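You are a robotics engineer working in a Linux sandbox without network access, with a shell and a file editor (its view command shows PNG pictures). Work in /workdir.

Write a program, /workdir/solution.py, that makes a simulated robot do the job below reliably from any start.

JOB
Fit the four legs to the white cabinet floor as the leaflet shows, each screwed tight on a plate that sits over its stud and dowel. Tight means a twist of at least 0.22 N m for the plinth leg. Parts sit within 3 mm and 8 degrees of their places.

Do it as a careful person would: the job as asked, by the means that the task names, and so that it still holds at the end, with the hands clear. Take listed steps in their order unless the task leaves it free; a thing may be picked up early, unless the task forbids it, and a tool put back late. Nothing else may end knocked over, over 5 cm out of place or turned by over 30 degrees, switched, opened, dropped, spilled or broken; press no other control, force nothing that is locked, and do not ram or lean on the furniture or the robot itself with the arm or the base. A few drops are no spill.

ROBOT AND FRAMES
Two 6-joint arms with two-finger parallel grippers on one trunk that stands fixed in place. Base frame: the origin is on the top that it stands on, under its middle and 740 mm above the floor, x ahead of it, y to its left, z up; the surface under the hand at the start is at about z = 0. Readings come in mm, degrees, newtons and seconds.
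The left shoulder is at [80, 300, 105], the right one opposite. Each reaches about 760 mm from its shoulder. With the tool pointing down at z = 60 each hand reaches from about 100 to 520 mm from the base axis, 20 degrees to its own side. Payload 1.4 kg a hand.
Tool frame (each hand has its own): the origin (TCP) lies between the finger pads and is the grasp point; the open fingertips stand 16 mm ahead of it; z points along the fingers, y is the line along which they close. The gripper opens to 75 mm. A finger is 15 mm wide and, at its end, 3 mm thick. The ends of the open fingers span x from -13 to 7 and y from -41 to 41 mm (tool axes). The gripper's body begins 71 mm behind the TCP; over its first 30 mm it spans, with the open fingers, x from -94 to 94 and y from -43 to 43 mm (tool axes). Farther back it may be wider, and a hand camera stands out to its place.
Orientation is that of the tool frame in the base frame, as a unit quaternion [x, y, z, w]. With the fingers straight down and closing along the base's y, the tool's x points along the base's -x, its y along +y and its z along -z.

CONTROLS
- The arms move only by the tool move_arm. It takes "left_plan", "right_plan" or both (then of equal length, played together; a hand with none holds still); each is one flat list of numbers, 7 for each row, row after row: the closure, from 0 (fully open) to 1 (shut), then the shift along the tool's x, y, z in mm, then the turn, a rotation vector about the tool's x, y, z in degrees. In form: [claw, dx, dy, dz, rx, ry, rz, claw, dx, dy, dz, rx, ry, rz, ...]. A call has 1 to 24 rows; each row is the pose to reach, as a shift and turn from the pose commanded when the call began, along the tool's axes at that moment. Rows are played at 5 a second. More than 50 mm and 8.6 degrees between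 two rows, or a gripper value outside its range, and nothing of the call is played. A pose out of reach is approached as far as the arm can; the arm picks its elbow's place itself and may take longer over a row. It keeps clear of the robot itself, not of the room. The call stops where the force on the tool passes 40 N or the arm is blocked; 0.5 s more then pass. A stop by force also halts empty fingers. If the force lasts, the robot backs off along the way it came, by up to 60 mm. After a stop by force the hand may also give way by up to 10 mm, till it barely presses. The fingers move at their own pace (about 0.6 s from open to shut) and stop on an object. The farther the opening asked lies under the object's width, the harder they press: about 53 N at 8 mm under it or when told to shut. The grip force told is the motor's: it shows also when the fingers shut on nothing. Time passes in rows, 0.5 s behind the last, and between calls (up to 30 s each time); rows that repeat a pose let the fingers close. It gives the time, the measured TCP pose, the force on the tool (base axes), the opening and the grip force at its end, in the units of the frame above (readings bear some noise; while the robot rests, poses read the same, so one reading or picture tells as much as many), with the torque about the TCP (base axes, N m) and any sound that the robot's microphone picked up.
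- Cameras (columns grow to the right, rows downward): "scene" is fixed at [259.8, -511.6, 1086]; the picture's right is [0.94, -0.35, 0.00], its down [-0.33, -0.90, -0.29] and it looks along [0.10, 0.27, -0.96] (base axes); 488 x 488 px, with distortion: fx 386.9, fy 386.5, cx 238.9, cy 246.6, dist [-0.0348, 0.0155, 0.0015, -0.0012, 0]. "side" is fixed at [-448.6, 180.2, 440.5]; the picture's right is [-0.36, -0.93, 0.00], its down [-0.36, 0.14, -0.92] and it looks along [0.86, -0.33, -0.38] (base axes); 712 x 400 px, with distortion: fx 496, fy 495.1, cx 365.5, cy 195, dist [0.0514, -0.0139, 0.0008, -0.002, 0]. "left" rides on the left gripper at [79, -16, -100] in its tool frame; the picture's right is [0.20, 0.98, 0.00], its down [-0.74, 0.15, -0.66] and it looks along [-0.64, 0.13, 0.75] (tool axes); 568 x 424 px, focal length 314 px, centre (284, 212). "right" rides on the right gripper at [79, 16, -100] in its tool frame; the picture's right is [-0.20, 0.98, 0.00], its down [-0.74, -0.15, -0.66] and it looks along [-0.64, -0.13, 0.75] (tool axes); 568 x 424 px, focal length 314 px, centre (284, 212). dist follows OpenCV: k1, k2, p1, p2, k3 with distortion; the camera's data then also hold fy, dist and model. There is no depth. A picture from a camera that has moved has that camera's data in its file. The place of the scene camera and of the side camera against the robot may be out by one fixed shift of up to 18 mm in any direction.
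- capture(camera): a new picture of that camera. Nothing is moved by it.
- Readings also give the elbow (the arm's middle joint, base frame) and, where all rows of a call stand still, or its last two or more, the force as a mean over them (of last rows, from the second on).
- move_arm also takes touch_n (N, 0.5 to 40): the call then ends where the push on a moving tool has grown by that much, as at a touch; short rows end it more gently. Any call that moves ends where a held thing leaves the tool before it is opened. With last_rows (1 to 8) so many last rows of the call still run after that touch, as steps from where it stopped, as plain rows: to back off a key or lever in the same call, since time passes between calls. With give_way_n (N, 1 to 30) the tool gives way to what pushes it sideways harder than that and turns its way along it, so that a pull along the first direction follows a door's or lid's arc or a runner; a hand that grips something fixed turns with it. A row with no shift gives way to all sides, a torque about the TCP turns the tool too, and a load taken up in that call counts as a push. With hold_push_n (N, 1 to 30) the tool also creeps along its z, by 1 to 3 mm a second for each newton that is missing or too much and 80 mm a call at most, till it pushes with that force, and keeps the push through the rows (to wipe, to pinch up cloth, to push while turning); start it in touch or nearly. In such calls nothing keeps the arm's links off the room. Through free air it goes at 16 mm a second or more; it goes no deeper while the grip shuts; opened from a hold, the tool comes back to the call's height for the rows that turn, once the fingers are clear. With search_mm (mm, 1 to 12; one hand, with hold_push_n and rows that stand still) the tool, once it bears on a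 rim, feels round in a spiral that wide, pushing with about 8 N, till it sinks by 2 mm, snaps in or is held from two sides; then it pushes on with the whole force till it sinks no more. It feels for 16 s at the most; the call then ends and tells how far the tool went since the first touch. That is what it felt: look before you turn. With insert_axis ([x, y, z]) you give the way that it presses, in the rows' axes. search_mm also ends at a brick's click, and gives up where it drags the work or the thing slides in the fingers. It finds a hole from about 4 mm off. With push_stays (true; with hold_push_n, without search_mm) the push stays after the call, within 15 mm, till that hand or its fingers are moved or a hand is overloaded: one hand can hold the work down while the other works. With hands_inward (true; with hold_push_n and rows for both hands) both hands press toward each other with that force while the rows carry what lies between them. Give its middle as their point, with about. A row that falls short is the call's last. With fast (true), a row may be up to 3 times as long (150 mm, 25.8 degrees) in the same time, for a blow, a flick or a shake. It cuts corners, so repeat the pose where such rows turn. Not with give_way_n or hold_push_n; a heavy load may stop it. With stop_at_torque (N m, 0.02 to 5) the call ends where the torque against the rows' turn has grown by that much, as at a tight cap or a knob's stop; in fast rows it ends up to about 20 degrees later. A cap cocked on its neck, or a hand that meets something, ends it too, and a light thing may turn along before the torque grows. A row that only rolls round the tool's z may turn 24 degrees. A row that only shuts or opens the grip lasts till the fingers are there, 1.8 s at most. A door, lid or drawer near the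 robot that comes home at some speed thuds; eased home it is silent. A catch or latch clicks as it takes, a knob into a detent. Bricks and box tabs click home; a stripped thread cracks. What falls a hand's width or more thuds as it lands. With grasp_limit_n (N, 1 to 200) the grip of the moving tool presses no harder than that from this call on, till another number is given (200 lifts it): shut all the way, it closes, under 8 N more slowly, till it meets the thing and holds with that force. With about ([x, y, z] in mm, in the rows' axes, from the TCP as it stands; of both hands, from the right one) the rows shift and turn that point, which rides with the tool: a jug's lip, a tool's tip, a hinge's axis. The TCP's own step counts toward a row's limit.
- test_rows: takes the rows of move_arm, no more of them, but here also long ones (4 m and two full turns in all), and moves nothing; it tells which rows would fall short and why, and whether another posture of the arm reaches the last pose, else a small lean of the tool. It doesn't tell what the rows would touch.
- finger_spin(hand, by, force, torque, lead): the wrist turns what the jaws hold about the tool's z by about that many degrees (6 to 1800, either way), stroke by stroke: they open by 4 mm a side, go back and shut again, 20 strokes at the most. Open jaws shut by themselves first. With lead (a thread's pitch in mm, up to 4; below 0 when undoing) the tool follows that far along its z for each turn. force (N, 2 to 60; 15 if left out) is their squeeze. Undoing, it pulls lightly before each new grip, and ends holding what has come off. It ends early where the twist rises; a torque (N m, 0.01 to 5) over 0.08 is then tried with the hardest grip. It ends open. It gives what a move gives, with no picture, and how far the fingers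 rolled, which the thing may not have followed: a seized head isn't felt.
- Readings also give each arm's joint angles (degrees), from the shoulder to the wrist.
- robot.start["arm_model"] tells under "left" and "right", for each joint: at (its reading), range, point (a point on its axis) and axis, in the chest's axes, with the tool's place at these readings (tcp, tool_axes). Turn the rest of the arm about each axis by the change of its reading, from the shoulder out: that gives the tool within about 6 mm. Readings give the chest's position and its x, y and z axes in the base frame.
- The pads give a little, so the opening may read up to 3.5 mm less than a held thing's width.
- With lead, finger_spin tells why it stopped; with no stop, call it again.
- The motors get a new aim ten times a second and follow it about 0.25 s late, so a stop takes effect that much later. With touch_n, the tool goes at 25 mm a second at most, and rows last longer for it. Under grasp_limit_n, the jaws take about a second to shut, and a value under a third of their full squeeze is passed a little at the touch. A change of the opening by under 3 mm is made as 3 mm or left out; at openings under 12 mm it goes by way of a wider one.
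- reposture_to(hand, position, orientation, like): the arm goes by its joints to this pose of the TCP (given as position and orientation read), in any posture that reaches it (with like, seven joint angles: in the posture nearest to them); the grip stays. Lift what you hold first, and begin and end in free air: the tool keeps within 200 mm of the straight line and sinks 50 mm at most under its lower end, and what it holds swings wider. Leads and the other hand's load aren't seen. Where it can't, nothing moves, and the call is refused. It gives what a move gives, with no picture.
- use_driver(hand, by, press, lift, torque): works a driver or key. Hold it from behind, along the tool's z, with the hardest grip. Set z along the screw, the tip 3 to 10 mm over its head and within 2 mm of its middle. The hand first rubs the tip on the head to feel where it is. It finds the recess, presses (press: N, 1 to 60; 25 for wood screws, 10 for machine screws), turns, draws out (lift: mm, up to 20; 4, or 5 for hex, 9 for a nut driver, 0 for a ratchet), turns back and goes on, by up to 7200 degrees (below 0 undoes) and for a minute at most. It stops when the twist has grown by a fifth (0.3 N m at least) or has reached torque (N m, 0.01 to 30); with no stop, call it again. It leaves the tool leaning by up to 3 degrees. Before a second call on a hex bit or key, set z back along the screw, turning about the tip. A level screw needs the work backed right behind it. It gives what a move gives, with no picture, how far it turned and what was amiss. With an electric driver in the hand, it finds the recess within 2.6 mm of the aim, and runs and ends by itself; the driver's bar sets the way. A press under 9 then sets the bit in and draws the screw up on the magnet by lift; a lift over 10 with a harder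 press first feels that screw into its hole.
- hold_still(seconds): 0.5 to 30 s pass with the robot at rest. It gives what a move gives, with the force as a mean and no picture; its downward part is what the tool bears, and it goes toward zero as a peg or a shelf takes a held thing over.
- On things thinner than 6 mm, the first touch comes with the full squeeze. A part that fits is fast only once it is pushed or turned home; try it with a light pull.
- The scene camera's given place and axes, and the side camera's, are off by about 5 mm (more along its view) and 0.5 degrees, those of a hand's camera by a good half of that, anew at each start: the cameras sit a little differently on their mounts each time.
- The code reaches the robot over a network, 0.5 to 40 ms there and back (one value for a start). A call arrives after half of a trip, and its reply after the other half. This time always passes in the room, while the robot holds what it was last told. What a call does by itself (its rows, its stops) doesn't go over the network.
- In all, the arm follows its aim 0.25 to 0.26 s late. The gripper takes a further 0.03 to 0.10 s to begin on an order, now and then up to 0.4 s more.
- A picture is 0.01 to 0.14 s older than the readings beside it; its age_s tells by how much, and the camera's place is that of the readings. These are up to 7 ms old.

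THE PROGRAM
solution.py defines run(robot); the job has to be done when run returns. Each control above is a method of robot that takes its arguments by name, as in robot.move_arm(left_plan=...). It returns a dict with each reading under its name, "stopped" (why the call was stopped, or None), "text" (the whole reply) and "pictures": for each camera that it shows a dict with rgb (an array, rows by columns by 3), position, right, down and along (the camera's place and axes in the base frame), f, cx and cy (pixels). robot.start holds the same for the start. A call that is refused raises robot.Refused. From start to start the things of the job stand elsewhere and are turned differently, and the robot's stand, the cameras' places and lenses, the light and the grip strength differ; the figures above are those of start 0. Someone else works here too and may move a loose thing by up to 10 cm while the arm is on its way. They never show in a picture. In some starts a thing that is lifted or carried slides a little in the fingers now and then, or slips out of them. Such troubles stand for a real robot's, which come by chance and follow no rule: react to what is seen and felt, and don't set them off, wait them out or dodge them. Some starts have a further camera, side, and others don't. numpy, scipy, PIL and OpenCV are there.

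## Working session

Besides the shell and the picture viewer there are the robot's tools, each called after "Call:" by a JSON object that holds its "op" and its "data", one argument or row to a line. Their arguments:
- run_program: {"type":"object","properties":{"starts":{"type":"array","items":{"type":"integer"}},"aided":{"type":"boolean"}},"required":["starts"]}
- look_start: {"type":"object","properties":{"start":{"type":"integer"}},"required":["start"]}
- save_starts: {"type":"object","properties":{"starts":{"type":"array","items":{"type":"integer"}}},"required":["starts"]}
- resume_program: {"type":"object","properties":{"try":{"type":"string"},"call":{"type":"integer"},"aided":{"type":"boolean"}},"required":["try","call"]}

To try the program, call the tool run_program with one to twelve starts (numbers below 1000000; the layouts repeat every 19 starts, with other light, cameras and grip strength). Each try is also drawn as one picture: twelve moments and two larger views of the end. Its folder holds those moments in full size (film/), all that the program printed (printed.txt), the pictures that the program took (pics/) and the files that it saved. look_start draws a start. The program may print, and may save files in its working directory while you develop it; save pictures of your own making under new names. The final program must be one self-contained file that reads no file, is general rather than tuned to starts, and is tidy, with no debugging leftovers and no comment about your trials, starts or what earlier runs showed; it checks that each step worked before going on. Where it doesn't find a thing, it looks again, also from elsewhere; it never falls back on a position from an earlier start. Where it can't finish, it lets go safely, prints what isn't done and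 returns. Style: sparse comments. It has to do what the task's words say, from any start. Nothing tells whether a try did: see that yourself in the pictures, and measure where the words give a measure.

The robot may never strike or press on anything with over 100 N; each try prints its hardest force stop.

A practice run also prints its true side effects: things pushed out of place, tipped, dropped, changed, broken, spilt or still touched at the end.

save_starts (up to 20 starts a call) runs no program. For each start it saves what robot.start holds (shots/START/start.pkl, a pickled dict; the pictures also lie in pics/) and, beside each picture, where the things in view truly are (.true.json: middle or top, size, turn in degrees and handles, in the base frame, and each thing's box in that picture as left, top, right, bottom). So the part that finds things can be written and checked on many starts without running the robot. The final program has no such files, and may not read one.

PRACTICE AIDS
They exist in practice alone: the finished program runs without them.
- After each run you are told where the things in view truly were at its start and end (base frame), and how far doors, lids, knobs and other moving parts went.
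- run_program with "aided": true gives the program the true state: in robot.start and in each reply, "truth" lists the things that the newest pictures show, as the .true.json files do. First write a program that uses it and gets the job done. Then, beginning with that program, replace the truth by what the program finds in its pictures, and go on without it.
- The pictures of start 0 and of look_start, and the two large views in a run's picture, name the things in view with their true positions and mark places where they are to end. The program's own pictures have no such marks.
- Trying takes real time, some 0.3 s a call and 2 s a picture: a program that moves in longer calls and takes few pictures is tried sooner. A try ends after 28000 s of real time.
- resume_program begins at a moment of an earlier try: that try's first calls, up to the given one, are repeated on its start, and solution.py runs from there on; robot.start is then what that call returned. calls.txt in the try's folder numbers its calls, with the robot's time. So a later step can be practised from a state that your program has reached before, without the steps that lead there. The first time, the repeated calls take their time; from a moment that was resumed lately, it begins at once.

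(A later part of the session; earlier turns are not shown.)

Call:
{"op": "resume_program", "data": {
  "try": "008_start9",
  "call": 88
}}

```text
start 9: the program ran to its end; ended at 138 s after 36 calls; force stops 0; side effects: plinth leg is still touched; picture: runs/009_start9/film.png
truly, at the start (base frame, mm): leg plate middle [286.0, 444.0, 9.0], turned 125.0 degrees; leg plate middle [157.0, 206.0, 9.0], turned 47.0 degrees; leg plate middle [127.0, -110.0, 9.0], turned 24.0 degrees; leg plate middle [250.0, -234.0, 9.0], turned -176.0 degrees; plinth leg middle [260.0, 310.0, 20.0], turned -105.0 degrees; plinth leg middle [555.0, 265.0, 20.0], turned 149.0 degrees; plinth leg middle [332.0, -320.0, 20.0], turned -20.0 degrees; plinth leg middle [533.0, -248.0, 20.0], turned -135.0 degrees; leg stand middle [372.0, 338.0, 13.0], turned -97.0 degrees; leg stand middle [379.0, -372.0, 13.0], turned -68.0 degrees; leaflet middle [551.0, -6.0, 133.0], turned -100.0 degrees; brad box middle [670.0, -530.0, 18.0], turned -73.0 degrees; pine offcut middle [670.0, 610.0, 10.0], turned -121.0 degrees
truly, at the end (base frame, mm): leg plate middle [286.0, 444.0, 9.0], turned 125.0 degrees; leg plate middle [157.0, 206.0, 9.0], turned 47.0 degrees; leg plate middle [377.0, -92.0, 27.0], turned -90.0 degrees; leg plate middle [233.0, -92.0, 27.0], turned -90.0 degrees; plinth leg middle [260.0, 310.0, 20.0], turned -105.0 degrees; plinth leg middle [555.0, 265.0, 20.0], turned 149.0 degrees; plinth leg middle [235.0, -78.0, 104.0], turned 159.0 degrees; plinth leg middle [533.0, -248.0, 20.0], turned -135.0 degrees; leaflet middle [551.0, -6.0, 133.0], turned -100.0 degrees; leg stand middle [379.0, -373.0, 13.0], turned -68.0 degrees; leg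 stand middle [372.0, 338.0, 13.0], turned -97.0 degrees
 locate  [(0.94, 0.9)]
0 take right [ 2.41 -3.15  1.78  0.02 -1.03 -0.48] (np.float64(16.54045153952666), np.float64(0.1190680389242388))
 grip right 47.00 53.0 [-0.05 -0.37  0.78  0.13  0.13  0.2 ] [ 1.   -0.36  0.83 -0.04 -0.09  0.24] [ 0.  -0.3  2. ]
1 hold right 0.97 0.67 [ 1.58  0.03 -0.19] [ 0.89 -1.12 -0.32] 47.00
2 hold right 0.95 0.67 [-0.42 -0.11  0.3 ] [-0.15 -1.1  -0.43] 47.00
SAVED l0 118.6
h4 [-0.98  0.38  5.45  0.09  0.09 -0.1 ] F [-1.2 -5.2 -3.7] T [ 0.06 -0.01  0.07] op 47.0 None t 122.0
h1 [ 0.35  1.34  2.37  0.29 -0.01 -0.  ] F [0.3 2.9 1. ] T [-0.07  0.06  0.07] op 47.0 None t 122.7
h-1 [ 1.34  0.53  0.89  0.22 -0.15  0.08] F [0.3 0.8 0.2] T [-0.05  0.05 -0.02] op 47.0 None t 123.4
3 after right 0.89 [-0.63  0.93  1.14  0.02 -0.91  0.44]
SAVED l1 126.5
4.0248371131772975 [[-0.7  -0.71  0.1  -1.79]
 [-0.7   0.71  0.1  -1.79]
 [-0.14  0.   -0.99 80.68]
 [ 0.    0.    0.    1.  ]] [[  0.     1.     0.   231.47]
 [ -1.     0.     0.   -84.12]
 [  0.     0.     1.    36.  ]
 [  0.     0.     0.     1.  ]] 3
 locate  [(0.87, 1.0)]
4 take right [ 1.05 -1.    1.63 -0.    0.05 -5.57] (np.float64(19.62729825227477), np.float64(0.9999995686959332))
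 grip right 47.00 53.0 [ 0.02  0.25  0.3   0.03 -0.06  0.03] [-0.56 -0.16 -1.23  0.09  0.09  0.09] [ 0.7 -0.1  1. ]
5 hold right 0.95 0.71 [-0.18  0.42 -0.9 ] [ 0.21 -0.12  1.09] 47.00
SAVED l2 137.7
```

```bash
cd /workdir && ls -la . src exp runs && cat mk.sh && cat src/a_base.py
```

```text
.:
total 128
drwxr-xr-x  9 agent agent  4096 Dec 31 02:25 .
drwxr-xr-x 22 root  root   4096 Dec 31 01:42 ..
-rw-r--r--  1 agent agent   264 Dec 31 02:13 dm.py
drwxr-xr-x  2 agent agent  4096 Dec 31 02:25 exp
-rw-r--r--  1 agent agent   809 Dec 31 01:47 k0.py
-rwxr-xr-x  1 agent agent   274 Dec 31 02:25 mk.sh
-rw-r--r--  1 agent agent   964 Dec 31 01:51 mont.py
drwxr-xr-x  2 agent agent  4096 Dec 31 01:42 pics
drwxr-xr-x 13 agent agent  4096 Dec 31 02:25 runs
drwxr-xr-x 41 agent agent  4096 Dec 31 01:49 shots
-rw-r--r--  1 agent agent 75563 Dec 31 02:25 solution.py
drwxr-xr-x  2 agent agent  4096 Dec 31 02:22 src
drwxr-xr-x  3 agent agent  4096 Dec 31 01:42 start0
drwxr-xr-x  2 agent agent  4096 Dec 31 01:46 v

exp:
total 187872
drwxr-xr-x 2 agent agent     4096 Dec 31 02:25 .
drwxr-xr-x 9 agent agent     4096 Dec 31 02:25 ..
-rw-r--r-- 1 agent agent 96097362 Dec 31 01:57 E.pkl
-rw-r--r-- 1 agent agent 96169187 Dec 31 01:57 E2.pkl
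-rw-r--r-- 1 agent agent     3638 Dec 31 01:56 ba1.py
-rw-r--r-- 1 agent agent     1294 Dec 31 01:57 ba2.py
-rw-r--r-- 1 agent agent     3072 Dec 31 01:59 ba3.py
-rw-r--r-- 1 agent agent      440 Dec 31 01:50 chk.py
-rw-r--r-- 1 agent agent     1514 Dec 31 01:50 e1.py
-rw-r--r-- 1 agent agent      964 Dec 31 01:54 e2.py
-rw-r--r-- 1 agent agent      726 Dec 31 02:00 e3.py
-rw-r--r-- 1 agent agent      966 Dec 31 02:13 e4.py
-rw-r--r-- 1 agent agent     1170 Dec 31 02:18 e5.py
-rw-r--r-- 1 agent agent     3203 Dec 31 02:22 e6.py
-rw-r--r-- 1 agent agent      937 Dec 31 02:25 e7.py
-rw-r--r-- 1 agent agent      926 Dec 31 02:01 fg.py
-rw-r--r-- 1 agent agent     2531 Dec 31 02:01 fg2.py
-rw-r--r-- 1 agent agent     2382 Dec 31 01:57 kc.py
-rw-r--r-- 1 agent agent     1639 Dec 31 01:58 kc2.py
-rw-r--r-- 1 agent agent      648 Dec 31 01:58 kc3.py
-rw-r--r-- 1 agent agent     1018 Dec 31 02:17 lib.py
-rw-r--r-- 1 agent agent      939 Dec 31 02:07 post.py
-rw-r--r-- 1 agent agent     1470 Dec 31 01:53 rect.py
-rw-r--r-- 1 agent agent      732 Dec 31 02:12 t_cal.py
-rw-r--r-- 1 agent agent      489 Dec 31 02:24 t_loc.py
-rw-r--r-- 1 agent agent     1799 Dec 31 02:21 t_plan.py
-rw-r--r-- 1 agent agent     2659 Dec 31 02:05 t_scene.py
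-rw-r--r-- 1 agent agent      670 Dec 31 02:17 t_snap.py
-rw-r--r-- 1 agent agent     2215 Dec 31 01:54 vis0.py

runs:
total 52
drwxr-xr-x 13 agent agent 4096 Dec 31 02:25 .
drwxr-xr-x  9 agent agent 4096 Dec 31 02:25 ..
drwxr-xr-x  4 agent agent 4096 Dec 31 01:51 003_start28
drwxr-xr-x  4 agent agent 4096 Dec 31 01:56 004_start28
drwxr-xr-x  4 agent agent 4096 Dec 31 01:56 004_start47
drwxr-xr-x  4 agent agent 4096 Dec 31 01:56 004_start9
drwxr-xr-x  4 agent agent 4096 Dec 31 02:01 005_start28
drwxr-xr-x  4 agent agent 4096 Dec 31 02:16 006_start0
drwxr-xr-x  4 agent agent 4096 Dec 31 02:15 006_start3
drwxr-xr-x  4 agent agent 4096 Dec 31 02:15 006_start9
drwxr-xr-x  4 agent agent 4096 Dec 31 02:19 007_start9
drwxr-xr-x  4 agent agent 4096 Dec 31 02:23 008_start9
drwxr-xr-x  4 agent agent 4096 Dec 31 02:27 009_start9

src:
total 84
drwxr-xr-x 2 agent agent  4096 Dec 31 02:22 .
drwxr-xr-x 9 agent agent  4096 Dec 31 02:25 ..
-rw-r--r-- 1 agent agent 10492 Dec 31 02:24 a_base.py
-rw-r--r-- 1 agent agent 17314 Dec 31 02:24 b_vision.py
-rw-r--r-- 1 agent agent  7359 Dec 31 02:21 c_arm.py
-rw-r--r-- 1 agent agent  5364 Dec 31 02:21 d_room.py
-rw-r--r-- 1 agent agent  5665 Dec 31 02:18 e_look.py
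-rw-r--r-- 1 agent agent  7526 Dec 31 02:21 f_plan.py
-rw-r--r-- 1 agent agent  3158 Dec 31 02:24 g_hands.py
-rw-r--r-- 1 agent agent  3759 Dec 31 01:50 kin0.py
-rw-r--r-- 1 agent agent  2573 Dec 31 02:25 z_debug.py
#!/bin/bash
# mk.sh experiment [state.pkl]
cd /workdir; cat src/[a-j]_*.py src/z_debug.py > solution.py
if [ -n "$2" ]; then echo "import base64;STATE=pickle.loads(base64.b64decode('$(base64 -w0 $2)'))" >> solution.py; fi
cat $1 >> solution.py; python3 -c "import solution"
"""Fit four plates and four plinth legs to the cabinet floor. Lengths in mm, angles in radians."""
import math
from dataclasses import dataclass, field

import cv2
import numpy as np
from scipy.optimize import least_squares
from scipy.spatial.transform import Rotation

DEG = math.pi / 180
UP = np.array([0.0, 0.0, 1.0])


class Failed(Exception):
    """A step did not work."""


# ---------------------------------------------------------------- geometry

def spin(axis, angle):
    """Rotation matrices about a coordinate axis."""
    angle = np.asarray(angle, float)
    i, j = (axis + 1) % 3, (axis + 2) % 3
    R = np.zeros(angle.shape + (3, 3))
    R[..., axis, axis] = 1
    R[..., i, i] = R[..., j, j] = np.cos(angle)
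    R[..., j, i] = np.sin(angle)
    R[..., i, j] = -np.sin(angle)
    return R


def frame(R=np.eye(3), p=(0, 0, 0)):
    R, p = np.asarray(R, float), np.asarray(p, float)
    M = np.zeros(np.broadcast_shapes(R.shape[:-2], p.shape[:-1]) + (4, 4))
    M[..., :3, :3], M[..., :3, 3], M[..., 3, 3] = R, p, 1
    return M


def shift(*p):
    return frame(p=p)


def inv(M):
    return np.linalg.inv(M)


def apply(M, P):
    return np.asarray(P, float) @ np.swapaxes(M[..., :3, :3], -1, -2) + M[..., None, :3, 3]


def point(M, p):
    return M[..., :3, :3] @ np.asarray(p, float) + M[..., :3, 3]


def rotvec(R):
    return Rotation.from_matrix(R).as_rotvec()


def rotation(v):
    return Rotation.from_rotvec(v).as_matrix()


def about_z(angle):
    return frame(spin(2, angle))


def raised(M, height):
    return shift(0, 0, height) @ M


def moved(M, twist):
    """M shifted by twist[:3] and turned about its own origin by twist[3:], both in the outer axes."""
    return frame(rotation(twist[..., 3:]) @ M[..., :3, :3], M[..., :3, 3] + twist[..., :3])


def between(A, B):
    """The twist that takes A to B."""
    turn = rotvec(B[..., :3, :3] @ np.swapaxes(A[..., :3, :3], -1, -2))
    return np.concatenate([B[..., :3, 3] - A[..., :3, 3], turn], -1)


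def spread(mm, degrees):
    return np.r_[np.broadcast_to(mm, 3), np.broadcast_to(degrees, 3) * DEG]


def norm(v):
    return np.linalg.norm(v, axis=-1)


def heading(v):
    return np.arctan2(v[..., 1], v[..., 0])


def grid(*axes):
    return np.stack(np.meshgrid(*axes, indexing="ij"), -1).reshape(-1, len(axes)).astype(float)


def ring(radius, z, x=0, y=0, n=36):
    a = np.arange(n) * 2 * math.pi / n
    return np.c_[x + radius * np.cos(a), y + radius * np.sin(a), np.full(n, float(z))]


def turned(profile, x=0, y=0, n=36):
    return np.vstack([ring(r, z, x, y, n) for r, z in profile])


# ---------------------------------------------------------------- the parts

@dataclass
class Shape:
    """Convex solids, whose outline is darker than what lies around it, and rims (points, way to the brighter side)."""
    solids: list
    rims: object = None
    channel: int = 0
    trust: tuple = ()
    reversed: float = 0.6      # how much an edge counts whose outer side is the darker one, as in a shadow


def plate_rims(eye):
    hole, way = ring(5.35, 18, n=24), ring(1, 0, n=24)
    facing = way[:, :2] @ (eye[:2] - [TAIL, 0]) / max(norm(eye[:2] - [TAIL, 0]), 1)
    small = ring(4.55, 0, TAIL, n=24) + np.outer(facing > 0, [0, 0, 4])
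    at_boss = small + (eye - small) * ((PLATE_HEIGHT - small[:, 2]) / (eye[2] - small[:, 2]))[:, None]
    seen = (np.abs(facing) > 0.55) & (norm(at_boss[:, :2]) > 21)
    return np.r_[hole, small[seen]], np.r_[way, -way[seen]]


def rectangle_rim(half_x, half_y, step):
    points, ways = [], []
    for s in (1, -1):
        for x in np.arange(step / 2 - half_x, half_x, step):
            points.append((x, s * half_y, 0)), ways.append((0, -s, 0))
        for y in np.arange(step / 2 - half_y, half_y, step):
            points.append((s * half_x, y, 0)), ways.append((-s, 0, 0))
    return np.array(points, float), np.array(ways, float)


def board_rims(eye):
    points, ways = rectangle_rim(110, 165, 5)
    way_to_eye = (eye - points) / norm(eye - points)[:, None]
    at_cleat = points + way_to_eye * (8 / np.maximum(way_to_eye[:, 2:], 0.2))
    clear = (np.abs(points[:, 0]) > 42) & (np.abs(at_cleat[:, 0]) > 40) | (np.abs(points[:, 1]) < 160)
    return points[clear], ways[clear]


BOARD_TOP, STUD_HEIGHT, PLATE_HEIGHT, TAIL = 18.0, 30.0, 18.0, 34.0
LEG_LENGTH, FOOT_AT = 85.0, 77.0
BOSS_WIDTH, FOOT_WIDTH, TUBE_WIDTH = 38.0, 48.0, 30.0
# The board's x points to the leaflet. A seat is the pose of a fitted plate, its tail over the dowel.
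SEATS = [frame(spin(2, b * math.pi / 2), (72 * a, 112 * b, 0)) for a in (1, -1) for b in (1, -1)]
STUDS = [apply(S, turned([(4.95, 0), (4.95, 28.3), (3.3, STUD_HEIGHT)], n=16)) for S in SEATS]
DOWELS = [apply(S, turned([(3.9, 0), (3.9, 8.6), (2.9, 9.7)], TAIL, n=16)) for S in SEATS]
PLATE = Shape([np.r_[turned([(25.95, 0), (25.95, 3.8)]), turned([(11.05, 0), (11.05, 3.8)], TAIL)],
               turned([(19, 4), (19, 17.7)])], plate_rims)
LEG = Shape([turned([(13.7, 0), (14.6, 1), (14.6, 46)]), turned([(15.2, 46), (15.2, 62), (14.6, 66)]),
             turned([(14.6, 66), (23.3, 71), (23.3, 83), (21.8, LEG_LENGTH)])], trust=(1, 0.4, 1))
LEAFLET_SIZE, LEAFLET_LEAN = (420.0, 305.0), 30 * DEG


def board_shape(bare=range(4)):
    solids = [DOWELS[i] for i in bare] + [STUDS[i] for i in bare]
    return Shape(solids, board_rims, 2, (1,) * len(bare) + (0.3,) * len(bare), 0)


def plate_flat(xy, yaw, z=0.0):
    return frame(spin(2, yaw), (xy[0], xy[1], z))


def leg_lying(xy, yaw, z=0.0):
    """The leg's origin is at its threaded end and its z runs to the foot; xy is under its middle."""
    R = spin(2, yaw) @ spin(1, 82.5 * DEG)
    return frame(R, np.array([xy[0], xy[1], z + 20.3]) - R[:, 2] * LEG_LENGTH / 2)


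# ---------------------------------------------------------------- the arm's geometry

SHOULDER = {"left": np.array([60.0, 300, 105]), "right": np.array([60.0, -300, 105])}
UPPER_ARM, FOREARM, FOREARM_BEND, WRIST_LINK = 264.03, math.hypot(60, 245), math.atan2(60, 245), 74.0
WRIST_TO_TCP = np.array([44, 0, 166.3])
LOWER = np.array([-148, -88, 22, -88, -88, -118]) * DEG
UPPER = np.array([148, 118, 175, 88, 88, 118]) * DEG


def camera_mount(side):
    s = 1 if side == "left" else -1
    R = np.array([[0.2023 * s, -0.7386, -0.6431], [0.9793, 0.1525 * s, 0.133 * s], [0, -0.6567, 0.7541]])
    return frame(rotation(rotvec(R)), (78.68, -16.33 * s, -100.15))


def link_pitches(q):
    return q[..., 1], q[..., 1] + q[..., 2] - FOREARM_BEND, q[..., 1] + q[..., 2] + q[..., 3]


def skeleton(base, q):
    """Shoulder, elbow, the two wrist joints, and the tool's pose."""
    out = spin(2, q[..., 0])[..., 0]
    joints = [base + 20 * out]
    for length, pitch in zip((UPPER_ARM, FOREARM, WRIST_LINK), link_pitches(q)):
        joints.append(joints[-1] + length * (np.sin(pitch)[..., None] * out + np.cos(pitch)[..., None] * UP))
    R = spin(2, q[..., 0]) @ spin(1, pitch) @ spin(0, q[..., 4]) @ spin(2, q[..., 5])
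    return joints, frame(R, joints[-1] + R @ WRIST_TO_TCP)


def forward(base, q):
    return skeleton(base, q)[1]


def inverse(base, M):
    """Joint angles for tool poses; the elbow's angle is negative where the pose is too far away."""
    wrist = point(M, -WRIST_TO_TCP) - base
    turn = heading(wrist)
    Q = spin(2, -turn) @ M[..., :3, :3]
    pitch = np.arctan2(Q[..., 0, 2], Q[..., 2, 2]) % (2 * math.pi)
    side = -np.arcsin(np.clip(Q[..., 1, 2], -1, 1))
    X = spin(0, -side) @ spin(1, -pitch) @ Q
    r = norm(wrist[..., :2]) - 20 - WRIST_LINK * np.sin(pitch)
    z = wrist[..., 2] - WRIST_LINK * np.cos(pitch)
    k = (r * r + z * z - UPPER_ARM ** 2 - FOREARM ** 2) / (2 * UPPER_ARM * FOREARM)
    bend = np.arccos(np.clip(k, -1, 1))
    lean = np.arctan2(r, z) - np.arctan2(FOREARM * np.sin(bend), UPPER_ARM + FOREARM * np.cos(bend))
    elbow = bend + FOREARM_BEND
    return np.stack([turn, lean, np.where(k > 1, -k, elbow), pitch - lean - elbow, side, heading(X[..., 0])], -1)


def gravity_torques(q):
    a, b, c = (np.sin(p) for p in link_pitches(q))
    return np.stack([0 * a, 7.9 * a + 4.7 * b + 1.46 * c, 4.7 * b + 1.46 * c, 1.46 * c, 0 * a, 0 * a], -1)


def finger_solids(opening):
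    """Three sections of each finger, tip first, in the tool's frame."""
    levels = [[(6.2, 0, 14.9), (6.2, 2.6, 14.9), (-5.4, 0, 14.9), (-5.4, 2.6, 14.9)],
              [(6.2, 0, -12.2), (6.2, 7.5, -12.2), (-27.6, 0, -12.2)],
              [(6.2, 0, -52), (6.2, 24.1, -52), (-54.9, 0, -52)],
              [(8, 0, -70), (8, 26, -70), (8, 26, -52), (-94, 0, -70), (-94, 26, -70)]]
    return [(np.array(levels[k] + levels[k + 1]) + (0, opening / 2, 0)) * (1, s, 1) for k in range(3) for s in (1, -1)]


def hand_balls(side, opening):
    """The hand as balls (x, y, z, radius) in the tool's frame, fingertips first."""
    finger = np.array([(4, 1.3, 13, 2), (-3.5, 1.3, 13, 2), (3, 2.5, 2, 3), (-13, 1.5, 2, 3), (2, 4, -12, 4.5),
                       (-11, 2, -12, 4), (-24, 1, -12, 4), (-1, 7.5, -30, 8), (-18, 4, -30, 6), (-35, 2, -30, 5),
                       (-4, 13, -55, 13), (-28, 9, -57, 11), (-50, 5, -56, 8), (-70, 5, -65, 8), (-88, 5, -72, 8)])
    fingers = (finger + (0, opening / 2, 0, 0))[:, None] * [(1, 1, 1, 1), (1, -1, 1, 1)]
    y = -18 if side == "left" else 18
    rest = [(-44, 0, -122, 36), (-44, 0, -165, 40), (87, y, -109, 19), (55, y * 0.7, -120, 12), (22, y * 0.3, -125, 14)]
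    return np.r_[fingers.reshape(-1, 4), grid((-78, -44, -8), (-28, 0, 28), [-86], [17]), rest]


def carried(M, balls):
    centres = apply(M, balls[:, :3])
    return np.concatenate([centres, np.broadcast_to(balls[:, 3:], centres.shape[:-1] + (1,))], -1)


def link_balls(joints, q):
    """Upper arm, forearm, wrist, and the motor that stands out from the wrist."""
    motor = joints[-1] - 60 * (spin(2, q[..., 0]) @ spin(1, link_pitches(q)[2]))[..., 0]
    centres = [a + (b - a) * k / n for a, b, n in zip(joints, joints[1:], (4, 4, 1)) for k in range(1, n + 1)]
    centres = np.stack(centres + [motor], -2)
    radii = np.array([40, 40, 44, 52, 48, 42, 40, 42, 42, 36.0])
    return np.concatenate([centres, np.broadcast_to(radii[:, None], centres.shape[:-1] + (1,))], -1)


def solids_of(balls):
    unit = np.r_[turned([(0.7, -0.7), (1, 0), (0.7, 0.7)], n=8), [UP, -UP]]
    return [ball[:3] + ball[3] * unit for ball in balls]


POST = np.array([(0, 0, 20, 55), (0, 0, 80, 50)] + [(-0.24 * (z - 60), 0, z, 30) for z in range(130, 600, 45)]
                + [(x, y, 615, 48) for x in (-100, -150) for y in (-32, 32)], float)
```

```bash
cd /workdir && cat src/b_vision.py
```

```text
# ---------------------------------------------------------------- pictures

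def sample(image, uv, outside=0):
    uv = np.asarray(uv, np.float32)
    flat = uv.reshape(-1, uv.shape[-2], 2)
    return cv2.remap(image, flat, None, cv2.INTER_LINEAR, borderValue=outside).reshape(uv.shape[:-1])


def hull(uv):
    """Indices of the convex outline's corners, and its edges' outward normals."""
    index = cv2.convexHull(uv.astype(np.float32), returnPoints=False)[:, 0]
    edge = np.roll(uv[index], -1, 0) - uv[index]
    normal = np.c_[edge[:, 1], -edge[:, 0]] / np.maximum(norm(edge), 1e-9)[:, None]
    return index, normal * np.sign(np.sum(normal * (uv[index] - uv[index].mean(0))))


def fill(mask, uv, value=1):
    corners = cv2.convexHull(np.clip(uv, -4000, 4000).astype(np.float32))
    cv2.fillConvexPoly(mask, np.round(corners * 16).astype(np.int32), value, shift=4)


def grown(mask, pixels):
    return cv2.dilate(mask, cv2.getStructuringElement(cv2.MORPH_ELLIPSE, (2 * pixels + 1, 2 * pixels + 1)))


@dataclass
class Fit:
    pose: np.ndarray
    match: float            # share of the visible outline that lies on an edge
    seen: float             # share of the outline that is visible
    information: np.ndarray


class View:
    """A picture, where it was taken from, and which of its pixels are covered."""

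    def __init__(self, picture, pose=None):
        self.picture, self.rgb = picture, picture["rgb"].astype(np.float32)
        self.focal = np.array([picture["f"], picture.get("fy", picture["f"])])
        self.centre = np.array([picture["cx"], picture["cy"]])
        self.dist = picture.get("dist")
        axes = np.array([picture["right"], picture["down"], picture["along"]], float).T
        self.pose = frame(rotation(rotvec(axes)), picture["position"]) if pose is None else pose
        self.covered = np.zeros(self.rgb.shape[:2], np.uint8)
        self.level = float(np.percentile(self.rgb[..., 0], 75))

    def local(self, P):
        return (P - self.pose[:3, 3]) @ self.pose[:3, :3]

    def project(self, P):
        X = self.local(P)
        xy = X[..., :2] / np.maximum(X[..., 2:], 5)
        if self.dist is not None:
            k1, k2, p1, p2 = self.dist[:4]
            x, y = xy[..., 0], xy[..., 1]
            r = np.minimum(x * x + y * y, 1.5)
            bend = np.stack([2 * p1 * x * y + p2 * (r + 2 * x * x), p1 * (r + 2 * y * y) + 2 * p2 * x * y], -1)
            xy = xy * (1 + k1 * r + k2 * r * r)[..., None] + bend
        return xy * self.focal + self.centre

    def cover(self, solids, pixels):
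        mask = np.zeros_like(self.covered)
        for P in solids:
            P = P[self.local(P)[:, 2] > 5]
            if len(P) > 2:
                fill(mask, self.project(P))
        self.covered = self.covered | grown(mask, pixels)

    def visible(self, P):
        uv = self.project(P)
        inside = ((uv > 2) & (uv < np.array(self.covered.shape[::-1]) - 3)).all(-1)
        return inside & (self.local(P)[..., 2] > 20) & (sample(self.covered, uv) == 0)

    def whiteness(self):
        red, blue = cv2.blur(self.rgb[..., 0], (3, 3)), cv2.blur(self.rgb[..., 2], (3, 3))
        ratio = blue / (red + 5)
        wood = np.percentile(ratio[red > 0.7 * self.level], 8)
        return np.clip((ratio - wood - 0.13) / 0.1, 0, 1) * np.clip((red / self.level - 0.55) / 0.2, 0, 1)

    def outline(self, shape, M):
        """Points on the shape's outline, the way from dark to bright across it in the picture, and their weights."""
        points, normals, weights, hulls = [np.zeros((0, 3))], [np.zeros((0, 2))], [np.zeros(0)], []
        for k, P in enumerate(shape.solids):
            P = apply(M, P)
            if self.local(P)[:, 2].min() > 20:
                uv = self.project(P)
                index, normal = hull(uv)
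                hulls.append((k, P[index], uv[index], normal))
        for k, P, uv, normal in hulls:
            run = np.r_[0, np.cumsum(norm(np.roll(uv, -1, 0) - uv))]
            at = np.arange(0, run[-1] - 1e-3, np.clip(run[-1] / 50, 1.2, 3))
            i = np.searchsorted(run, at, "right") - 1
            X = P[i] + (np.roll(P, -1, 0) - P)[i] * ((at - run[i]) / np.diff(run)[i])[:, None]
            beyond, free = self.project(X) + 1.5 * normal[i], np.ones(len(X), bool)
            for other, _, corners, sides in hulls:
                if other != k:
                    free &= (beyond @ sides.T - np.sum(corners * sides, 1)).max(1) > 0.8
            points.append(X[free]), normals.append(normal[i][free])
            weights.append(np.full(free.sum(), shape.trust[k] if shape.trust else 1.0))
        if shape.rims:
            P, way = shape.rims(point(inv(M), self.pose[:3, 3]))
            uv = self.project(apply(M, P))
            along = self.project(apply(M, P + np.cross(way, UP))) - uv
            normal = np.c_[along[:, 1], -along[:, 0]] / np.maximum(norm(along), 1e-9)[:, None]
            normal *= np.sign(np.sum(normal * (self.project(apply(M, P + way)) - uv), 1))[:, None]
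            points.append(apply(M, P)), normals.append(normal), weights.append(np.ones(len(P)))
        return np.vstack(points), np.vstack(normals), np.concatenate(weights)

    def edges(self, shape, uv, normal, reach):
        """How far along its normal the nearest sharp edge lies from each point, and how clear it is (0 to 1)."""
        image = np.ascontiguousarray(self.rgb[..., shape.channel])
        t = np.arange(-reach - 3.5, reach + 3.6, 0.5)
        line = uv[:, None] + t[:, None] * normal[:, None]
        along = np.c_[-normal[:, 1], normal[:, 0]][:, None]
        profile = sum(sample(image, line + k * along, np.nan) for k in (-1.5, -0.5, 0.5, 1.5)) / 4
        at = [profile[:, 6 + k:len(t) - 6 + k] for k in range(-6, 7)]
        rise = np.nan_to_num(at[8] - at[4] + at[7] - at[5])
        sharp = np.nan_to_num((rise - 0.4 * (at[12] - at[0])) / (at[6] + 0.15 * self.level)) * np.sign(rise)
        sharp *= np.where(rise > 0, 1, shape.reversed) * (sample(self.covered, line[:, 6:-6]) == 0)
        a, b, c = np.abs(rise[:, :-2]), np.abs(rise[:, 1:-1]), np.abs(rise[:, 2:])
        clear = np.tanh(np.maximum(sharp[:, 1:-1] - 0.04, 0) / 0.25) * (b >= np.maximum(a, c))
        k = np.arange(len(uv)), (clear * np.exp(-0.5 * (t[7:-7] / reach) ** 2)).argmax(1)
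        return t[7:-7][k[1]] + 0.25 * np.clip((a - c)[k] / np.minimum((a - 2 * b + c)[k], -1e-6), -1, 1), clear[k]

    def slopes(self, P, normal, pivot):
        """Pixels that each outline point moves along its normal per unit of a twist about the pivot."""
        X = self.local(P)
        n = normal * self.focal / X[:, 2:]
        g = np.c_[n, -np.sum(n * X[:, :2], 1) / X[:, 2]] @ self.pose[:3, :3].T
        return np.c_[g, np.cross(P - pivot, g)]

    def fit(self, shape, M, sigma, reaches=(8, 4, 2, 2), pivot=(0, 0, 0), prior=None):
        """Pull the shape's outline onto the picture's edges, staying within about sigma of the prior."""
        to_pivot, stiffness = shift(*pivot), np.diag(1 / sigma ** 2)
        prior, now = (M if prior is None else prior) @ to_pivot, M @ to_pivot
        for reach in reaches:
            P, normal, weight = self.outline(shape, now @ inv(to_pivot))
            seen = self.visible(P) if len(P) else np.zeros(0, bool)
            if seen.sum() < 12:
                return Fit(M, 0.0, 0.0, np.zeros((6, 6)))
            P, normal, weight = P[seen], normal[seen], weight[seen]
            offset, clear = self.edges(shape, self.project(P), normal, reach)
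            J, pull, step = self.slopes(P, normal, now[:3, 3]), between(now, prior), np.zeros(6)
            for scale in (reach, reach / 2, reach / 4, reach / 4):
                w = weight * clear / (1 + ((offset - J @ step) / scale) ** 2) ** 2
                information = J.T @ (J * w[:, None])
                step = np.linalg.solve(information + stiffness, J.T @ (w * offset) + stiffness @ pull)
            now = moved(now, step)
        match = np.average(np.minimum(2 * clear, 1) * (np.abs(offset - J @ step) < 1), weights=weight)
        return Fit(now @ inv(to_pivot), float(match), float(seen.mean()), information)

    def align(self, image, inner, outer, M, sigma, rng, about=None, rounds=7, tries=500):
        """Search round M for the pose at which the image is high at the inner points and low at the outer ones."""
        about = M if about is None else about
        P, n = apply(inv(about) @ M, np.r_[inner, outer]), len(inner)
        mean, cov = np.zeros(6), np.eye(6)
        for _ in range(rounds):
            x = rng.multivariate_normal(mean, cov, tries)
            X = apply(moved(about, x * sigma), P)
            seen, value = self.visible(X), sample(image, self.project(X))
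            seen = seen[:, :n] & seen[:, n:]
            score = np.sum((value[:, :n] - value[:, n:]) * seen, 1) / (seen.sum(1) + 0.05 * n)
            best = np.argsort(0.004 * np.sum(x * x, 1) - score)[:tries // 12]
            mean, cov = x[best].mean(0), np.cov(x[best].T) * 1.5 + 1e-6 * np.eye(6)
        return moved(about, mean * sigma) @ inv(about) @ M, float(score[best].mean())


class Plan:
    """A picture laid out on a level plane, on a grid of square cells."""

    def __init__(self, view, low, high, z, cell):
        self.view, self.low, self.z, self.cell = view, np.asarray(low, float), z, cell
        size = np.ceil((np.asarray(high) - low) / cell).astype(int)
        self.xy = grid(*map(np.arange, size[::-1]))[:, ::-1].reshape(size[1], size[0], 2) * cell + low
        P = np.dstack([self.xy, np.full(self.xy.shape[:2], float(z))])
        self.uv, self.seen = view.project(P), view.visible(P)

    def take(self, image):
        step = np.median(norm(np.diff(self.uv, axis=1))[self.seen[:, 1:]]) if self.seen[:, 1:].any() else 1
        return sample(cv2.GaussianBlur(image, (0, 0), step / 2.5) if step > 1.5 else image, self.uv)

    def darkness(self):
        warm = self.take(2 * self.view.rgb[..., 0] - self.view.rgb[..., 2]) * self.seen
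        smooth, size = cv2.GaussianBlur(warm, (0, 0), 5 / self.cell), np.ones((2 * int(40 / self.cell) + 1,) * 2)
        around = np.maximum(cv2.erode(cv2.dilate(smooth, size), size), 0.5 * self.view.level)
        return np.where(self.seen, np.clip((0.72 - warm / around) / 0.3, 0, 1), 0.4).astype(np.float32)

    def stencil(self, solids, xy, half):
        """Weights that sum up the solids' shadow on the plane, less a band round it."""
        eye, mask = self.view.pose[:3, 3], np.zeros((2 * half + 1,) * 2, np.uint8)
        for P in solids:
            on_plane = eye + (P - eye) * ((self.z - eye[2]) / np.minimum(P[:, 2:] - eye[2], -1))
            fill(mask, (on_plane[:, :2] - xy) / self.cell + half)
        inside = 1 - grown(1 - mask, 1) / 2 - (1 - mask) / 2
        band = grown(mask, 3) - mask
        return (inside / max(inside.sum(), 1) - band / max(band.sum(), 1)).astype(np.float32)


@dataclass(eq=False)
class Part:
    kind: str
    pose: np.ndarray
    score: float = 1.0
    failures: int = 0
    avoid: list = field(default_factory=list)

    @property
    def shape(self):
        return PLATE if self.kind == "plate" else LEG

    @property
    def core(self):
        return (0, 0, 9) if self.kind == "plate" else (0, 0, LEG_LENGTH / 2)

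    @property
    def middle(self):
        return point(self.pose, self.core)

    @property
    def upright(self):
        return self.pose[2, 2] > 0.9

    @property
    def balls(self):
        if self.kind == "plate":
            return np.r_[np.c_[ring(17, 9, n=6), np.full(6, 9)], [(TAIL + 5, 0, 5, 6)]]
        return np.r_[[(0, 0, z, 15) for z in (13, 33, 53)], np.c_[ring(15, FOOT_AT, n=6), np.full(6, 9)]]

    def solids(self):
        return [apply(self.pose, P) for P in self.shape.solids]

    def spine(self):
        return apply(self.pose, [(0, 0, 9), (20, 0, 4)] if self.kind == "plate" else grid([0], [0], [10, 30, 50, 72]))

    def distance(self, other):
        return norm(self.spine()[:, None, :2] - other.spine()[None, :, :2]).min()


def refine(view, part, close, reaches):
    """Fit a part that rests on something; a close view also tells its height and tilt."""
    if not close:
        sigma = spread((15, 15, 0.5), (0.5, 0.5, 20))
    elif part.upright:
        sigma = spread((10, 10, 3), (1.5, 1.5, 15))
    else:
        sigma = spread((10, 10, 6), (10, 10, 15))
    return view.fit(part.shape, part.pose, sigma, reaches, part.core)


def snap(view, part, sigma, rng, tries=10):
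    """The best fit of a part from several first guesses round its supposed pose."""
    core = shift(*part.core)
    guesses = moved(part.pose @ core, np.r_[np.zeros((1, 6)), rng.normal(0, 0.7, (tries - 1, 6))] * sigma) @ inv(core)
    fits = [view.fit(part.shape, M, sigma, (9, 6, 3, 2, 2), part.core, part.pose) for M in guesses]
    return max(fits, key=lambda fit: fit.match * fit.seen ** 0.3)


def find_parts(view, low, high, floor, close, cell=3.0, half=24, slack=9):
    """All plates and lying legs in a stretch of the bench; floor(xy) is the height that they rest on."""
    border = (half + slack) * cell
    plan = Plan(view, np.asarray(low) - border, np.asarray(high) + border, 14, cell)
    dark = plan.darkness()
    blob = cv2.GaussianBlur(dark, (0, 0), 9 / cell) - cv2.GaussianBlur(dark, (0, 0), 36 / cell)
    peaks = (blob > 0.22) & (blob >= cv2.dilate(blob, np.ones((11, 11)))) & plan.seen
    edge, found = half + slack, []
    for row, col in np.argwhere(peaks[edge:-edge, edge:-edge]) + edge:
        window, xy = dark[row - edge:row + edge + 1, col - edge:col + edge + 1], plan.xy[row, col]
        for kind, place in (("plate", plate_flat), ("leg", leg_lying)):
            tried = []
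            for yaw in np.arange(24) * 15 * DEG:
                stencil = plan.stencil(Part(kind, place(xy, yaw, floor(xy))).solids(), xy, half)
                _, score, _, at = cv2.minMaxLoc(cv2.matchTemplate(window, stencil, cv2.TM_CCORR))
                tried.append((score, place(xy + (np.array(at) - slack) * cell, yaw, floor(xy))))
            for k, (score, pose) in enumerate(tried):
                best_nearby = max(tried[(k + j) % 24][0] for j in range(-4, 5))
                if score >= max(best_nearby, max(t[0] for t in tried) - 0.08, 0.33):
                    fit = refine(view, Part(kind, pose), close, (10, 6, 3, 2, 2) if close else (3, 2, 1.5))
                    if fit.seen > 0.45 and fit.match > 0.45:
                        found.append(Part(kind, fit.pose, score * fit.match))
    parts = []
    for part in sorted(found, key=lambda p: -p.score):
        if all(part.distance(other) > 26 for other in parts):
            parts.append(part)
    return parts


def find_board(view):
    """The white rectangle on the bench, its x pointing away from the robot."""
    white = view.whiteness()
    plan = Plan(view, (-150, -900), (900, 900), BOARD_TOP, 6)
    seen, level = plan.seen.astype(np.float32), plan.take(white) * plan.seen
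    x, y = np.meshgrid(*[np.arange(-40, 41) * plan.cell] * 2)
    best = (0, None)
    for yaw in np.arange(-90, 90, 3) * DEG:
        c, s = math.cos(yaw), math.sin(yaw)
        out = np.maximum(np.abs(c * x + s * y) - 110, np.abs(c * y - s * x) - 165)
        means = []
        for mask in (out < -40, (out < 0) & (out > -25), (out > 4) & (out < 28)):
            kernel = (mask / mask.sum()).astype(np.float32)
            means.append(cv2.filter2D(level, -1, kernel) / (cv2.filter2D(seen, -1, kernel) + 0.1))
        _, score, _, (col, row) = cv2.minMaxLoc(np.minimum(means[0], means[1]) - means[2])
        if score > best[0]:
            best = (score, frame(spin(2, yaw), np.r_[plan.xy[row, col], BOARD_TOP]))
    if best[0] < 0.5:
        return None
    fit = view.fit(board_shape(()), best[1], spread((20, 20, 10), (0.3, 0.3, 5)), (5, 3, 2, 1.5))
    return fit.pose if fit.match > 0.5 and fit.seen > 0.4 else None


def snap_board(view, M, sigma, about, rng):
    """Lay the board on the white patch that its expected place overlaps most."""
    expected = np.zeros_like(view.covered)
    fill(expected, view.project(apply(M, grid((-110, 110), (-165, 165), [0]))))
    labels = cv2.connectedComponents(1 - grown((view.whiteness() < 0.5).astype(np.uint8), 2))[1]
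    patch = labels == np.bincount(labels[(expected > 0) & (labels > 0)], minlength=2).argmax()
    patch = cv2.GaussianBlur(grown(patch.astype(np.uint8), 2).astype(np.float32), (0, 0), 2)
    rim, way = rectangle_rim(110, 165, 22)
    inner, outer = (np.vstack([rim + s * d * way for d in (4, 14, 32, 60)]) for s in (1, -1))
    return max((view.align(patch, inner, outer, M, sigma, rng, about, 10) for _ in range(2)), key=lambda t: t[1])[0]


def leaflet_face(M):
    """The pose of the printed face, for a leaflet whose lower edge has its middle at M."""
    return M @ frame(spin(1, LEAFLET_LEAN - math.pi / 2)) @ shift(LEAFLET_SIZE[1] / 2, 0, 0)


def find_leaflet(view, board, rng):
    white = cv2.GaussianBlur(view.whiteness(), (0, 0), 1.5)
    rim, way = rectangle_rim(LEAFLET_SIZE[1] / 2, LEAFLET_SIZE[0] / 2, 12)
    inner, outer = (apply(leaflet_face(np.eye(4)), rim + d * way) for d in (6, -9))
    tries = [view.align(white, inner, outer, board @ shift(x, y, -BOARD_TOP), spread((25, 30, 0), (0, 0, 7)), rng)
             for x in (170, 230) for y in (-60, 0, 60)]
    return max(tries, key=lambda t: t[1])[0]
```

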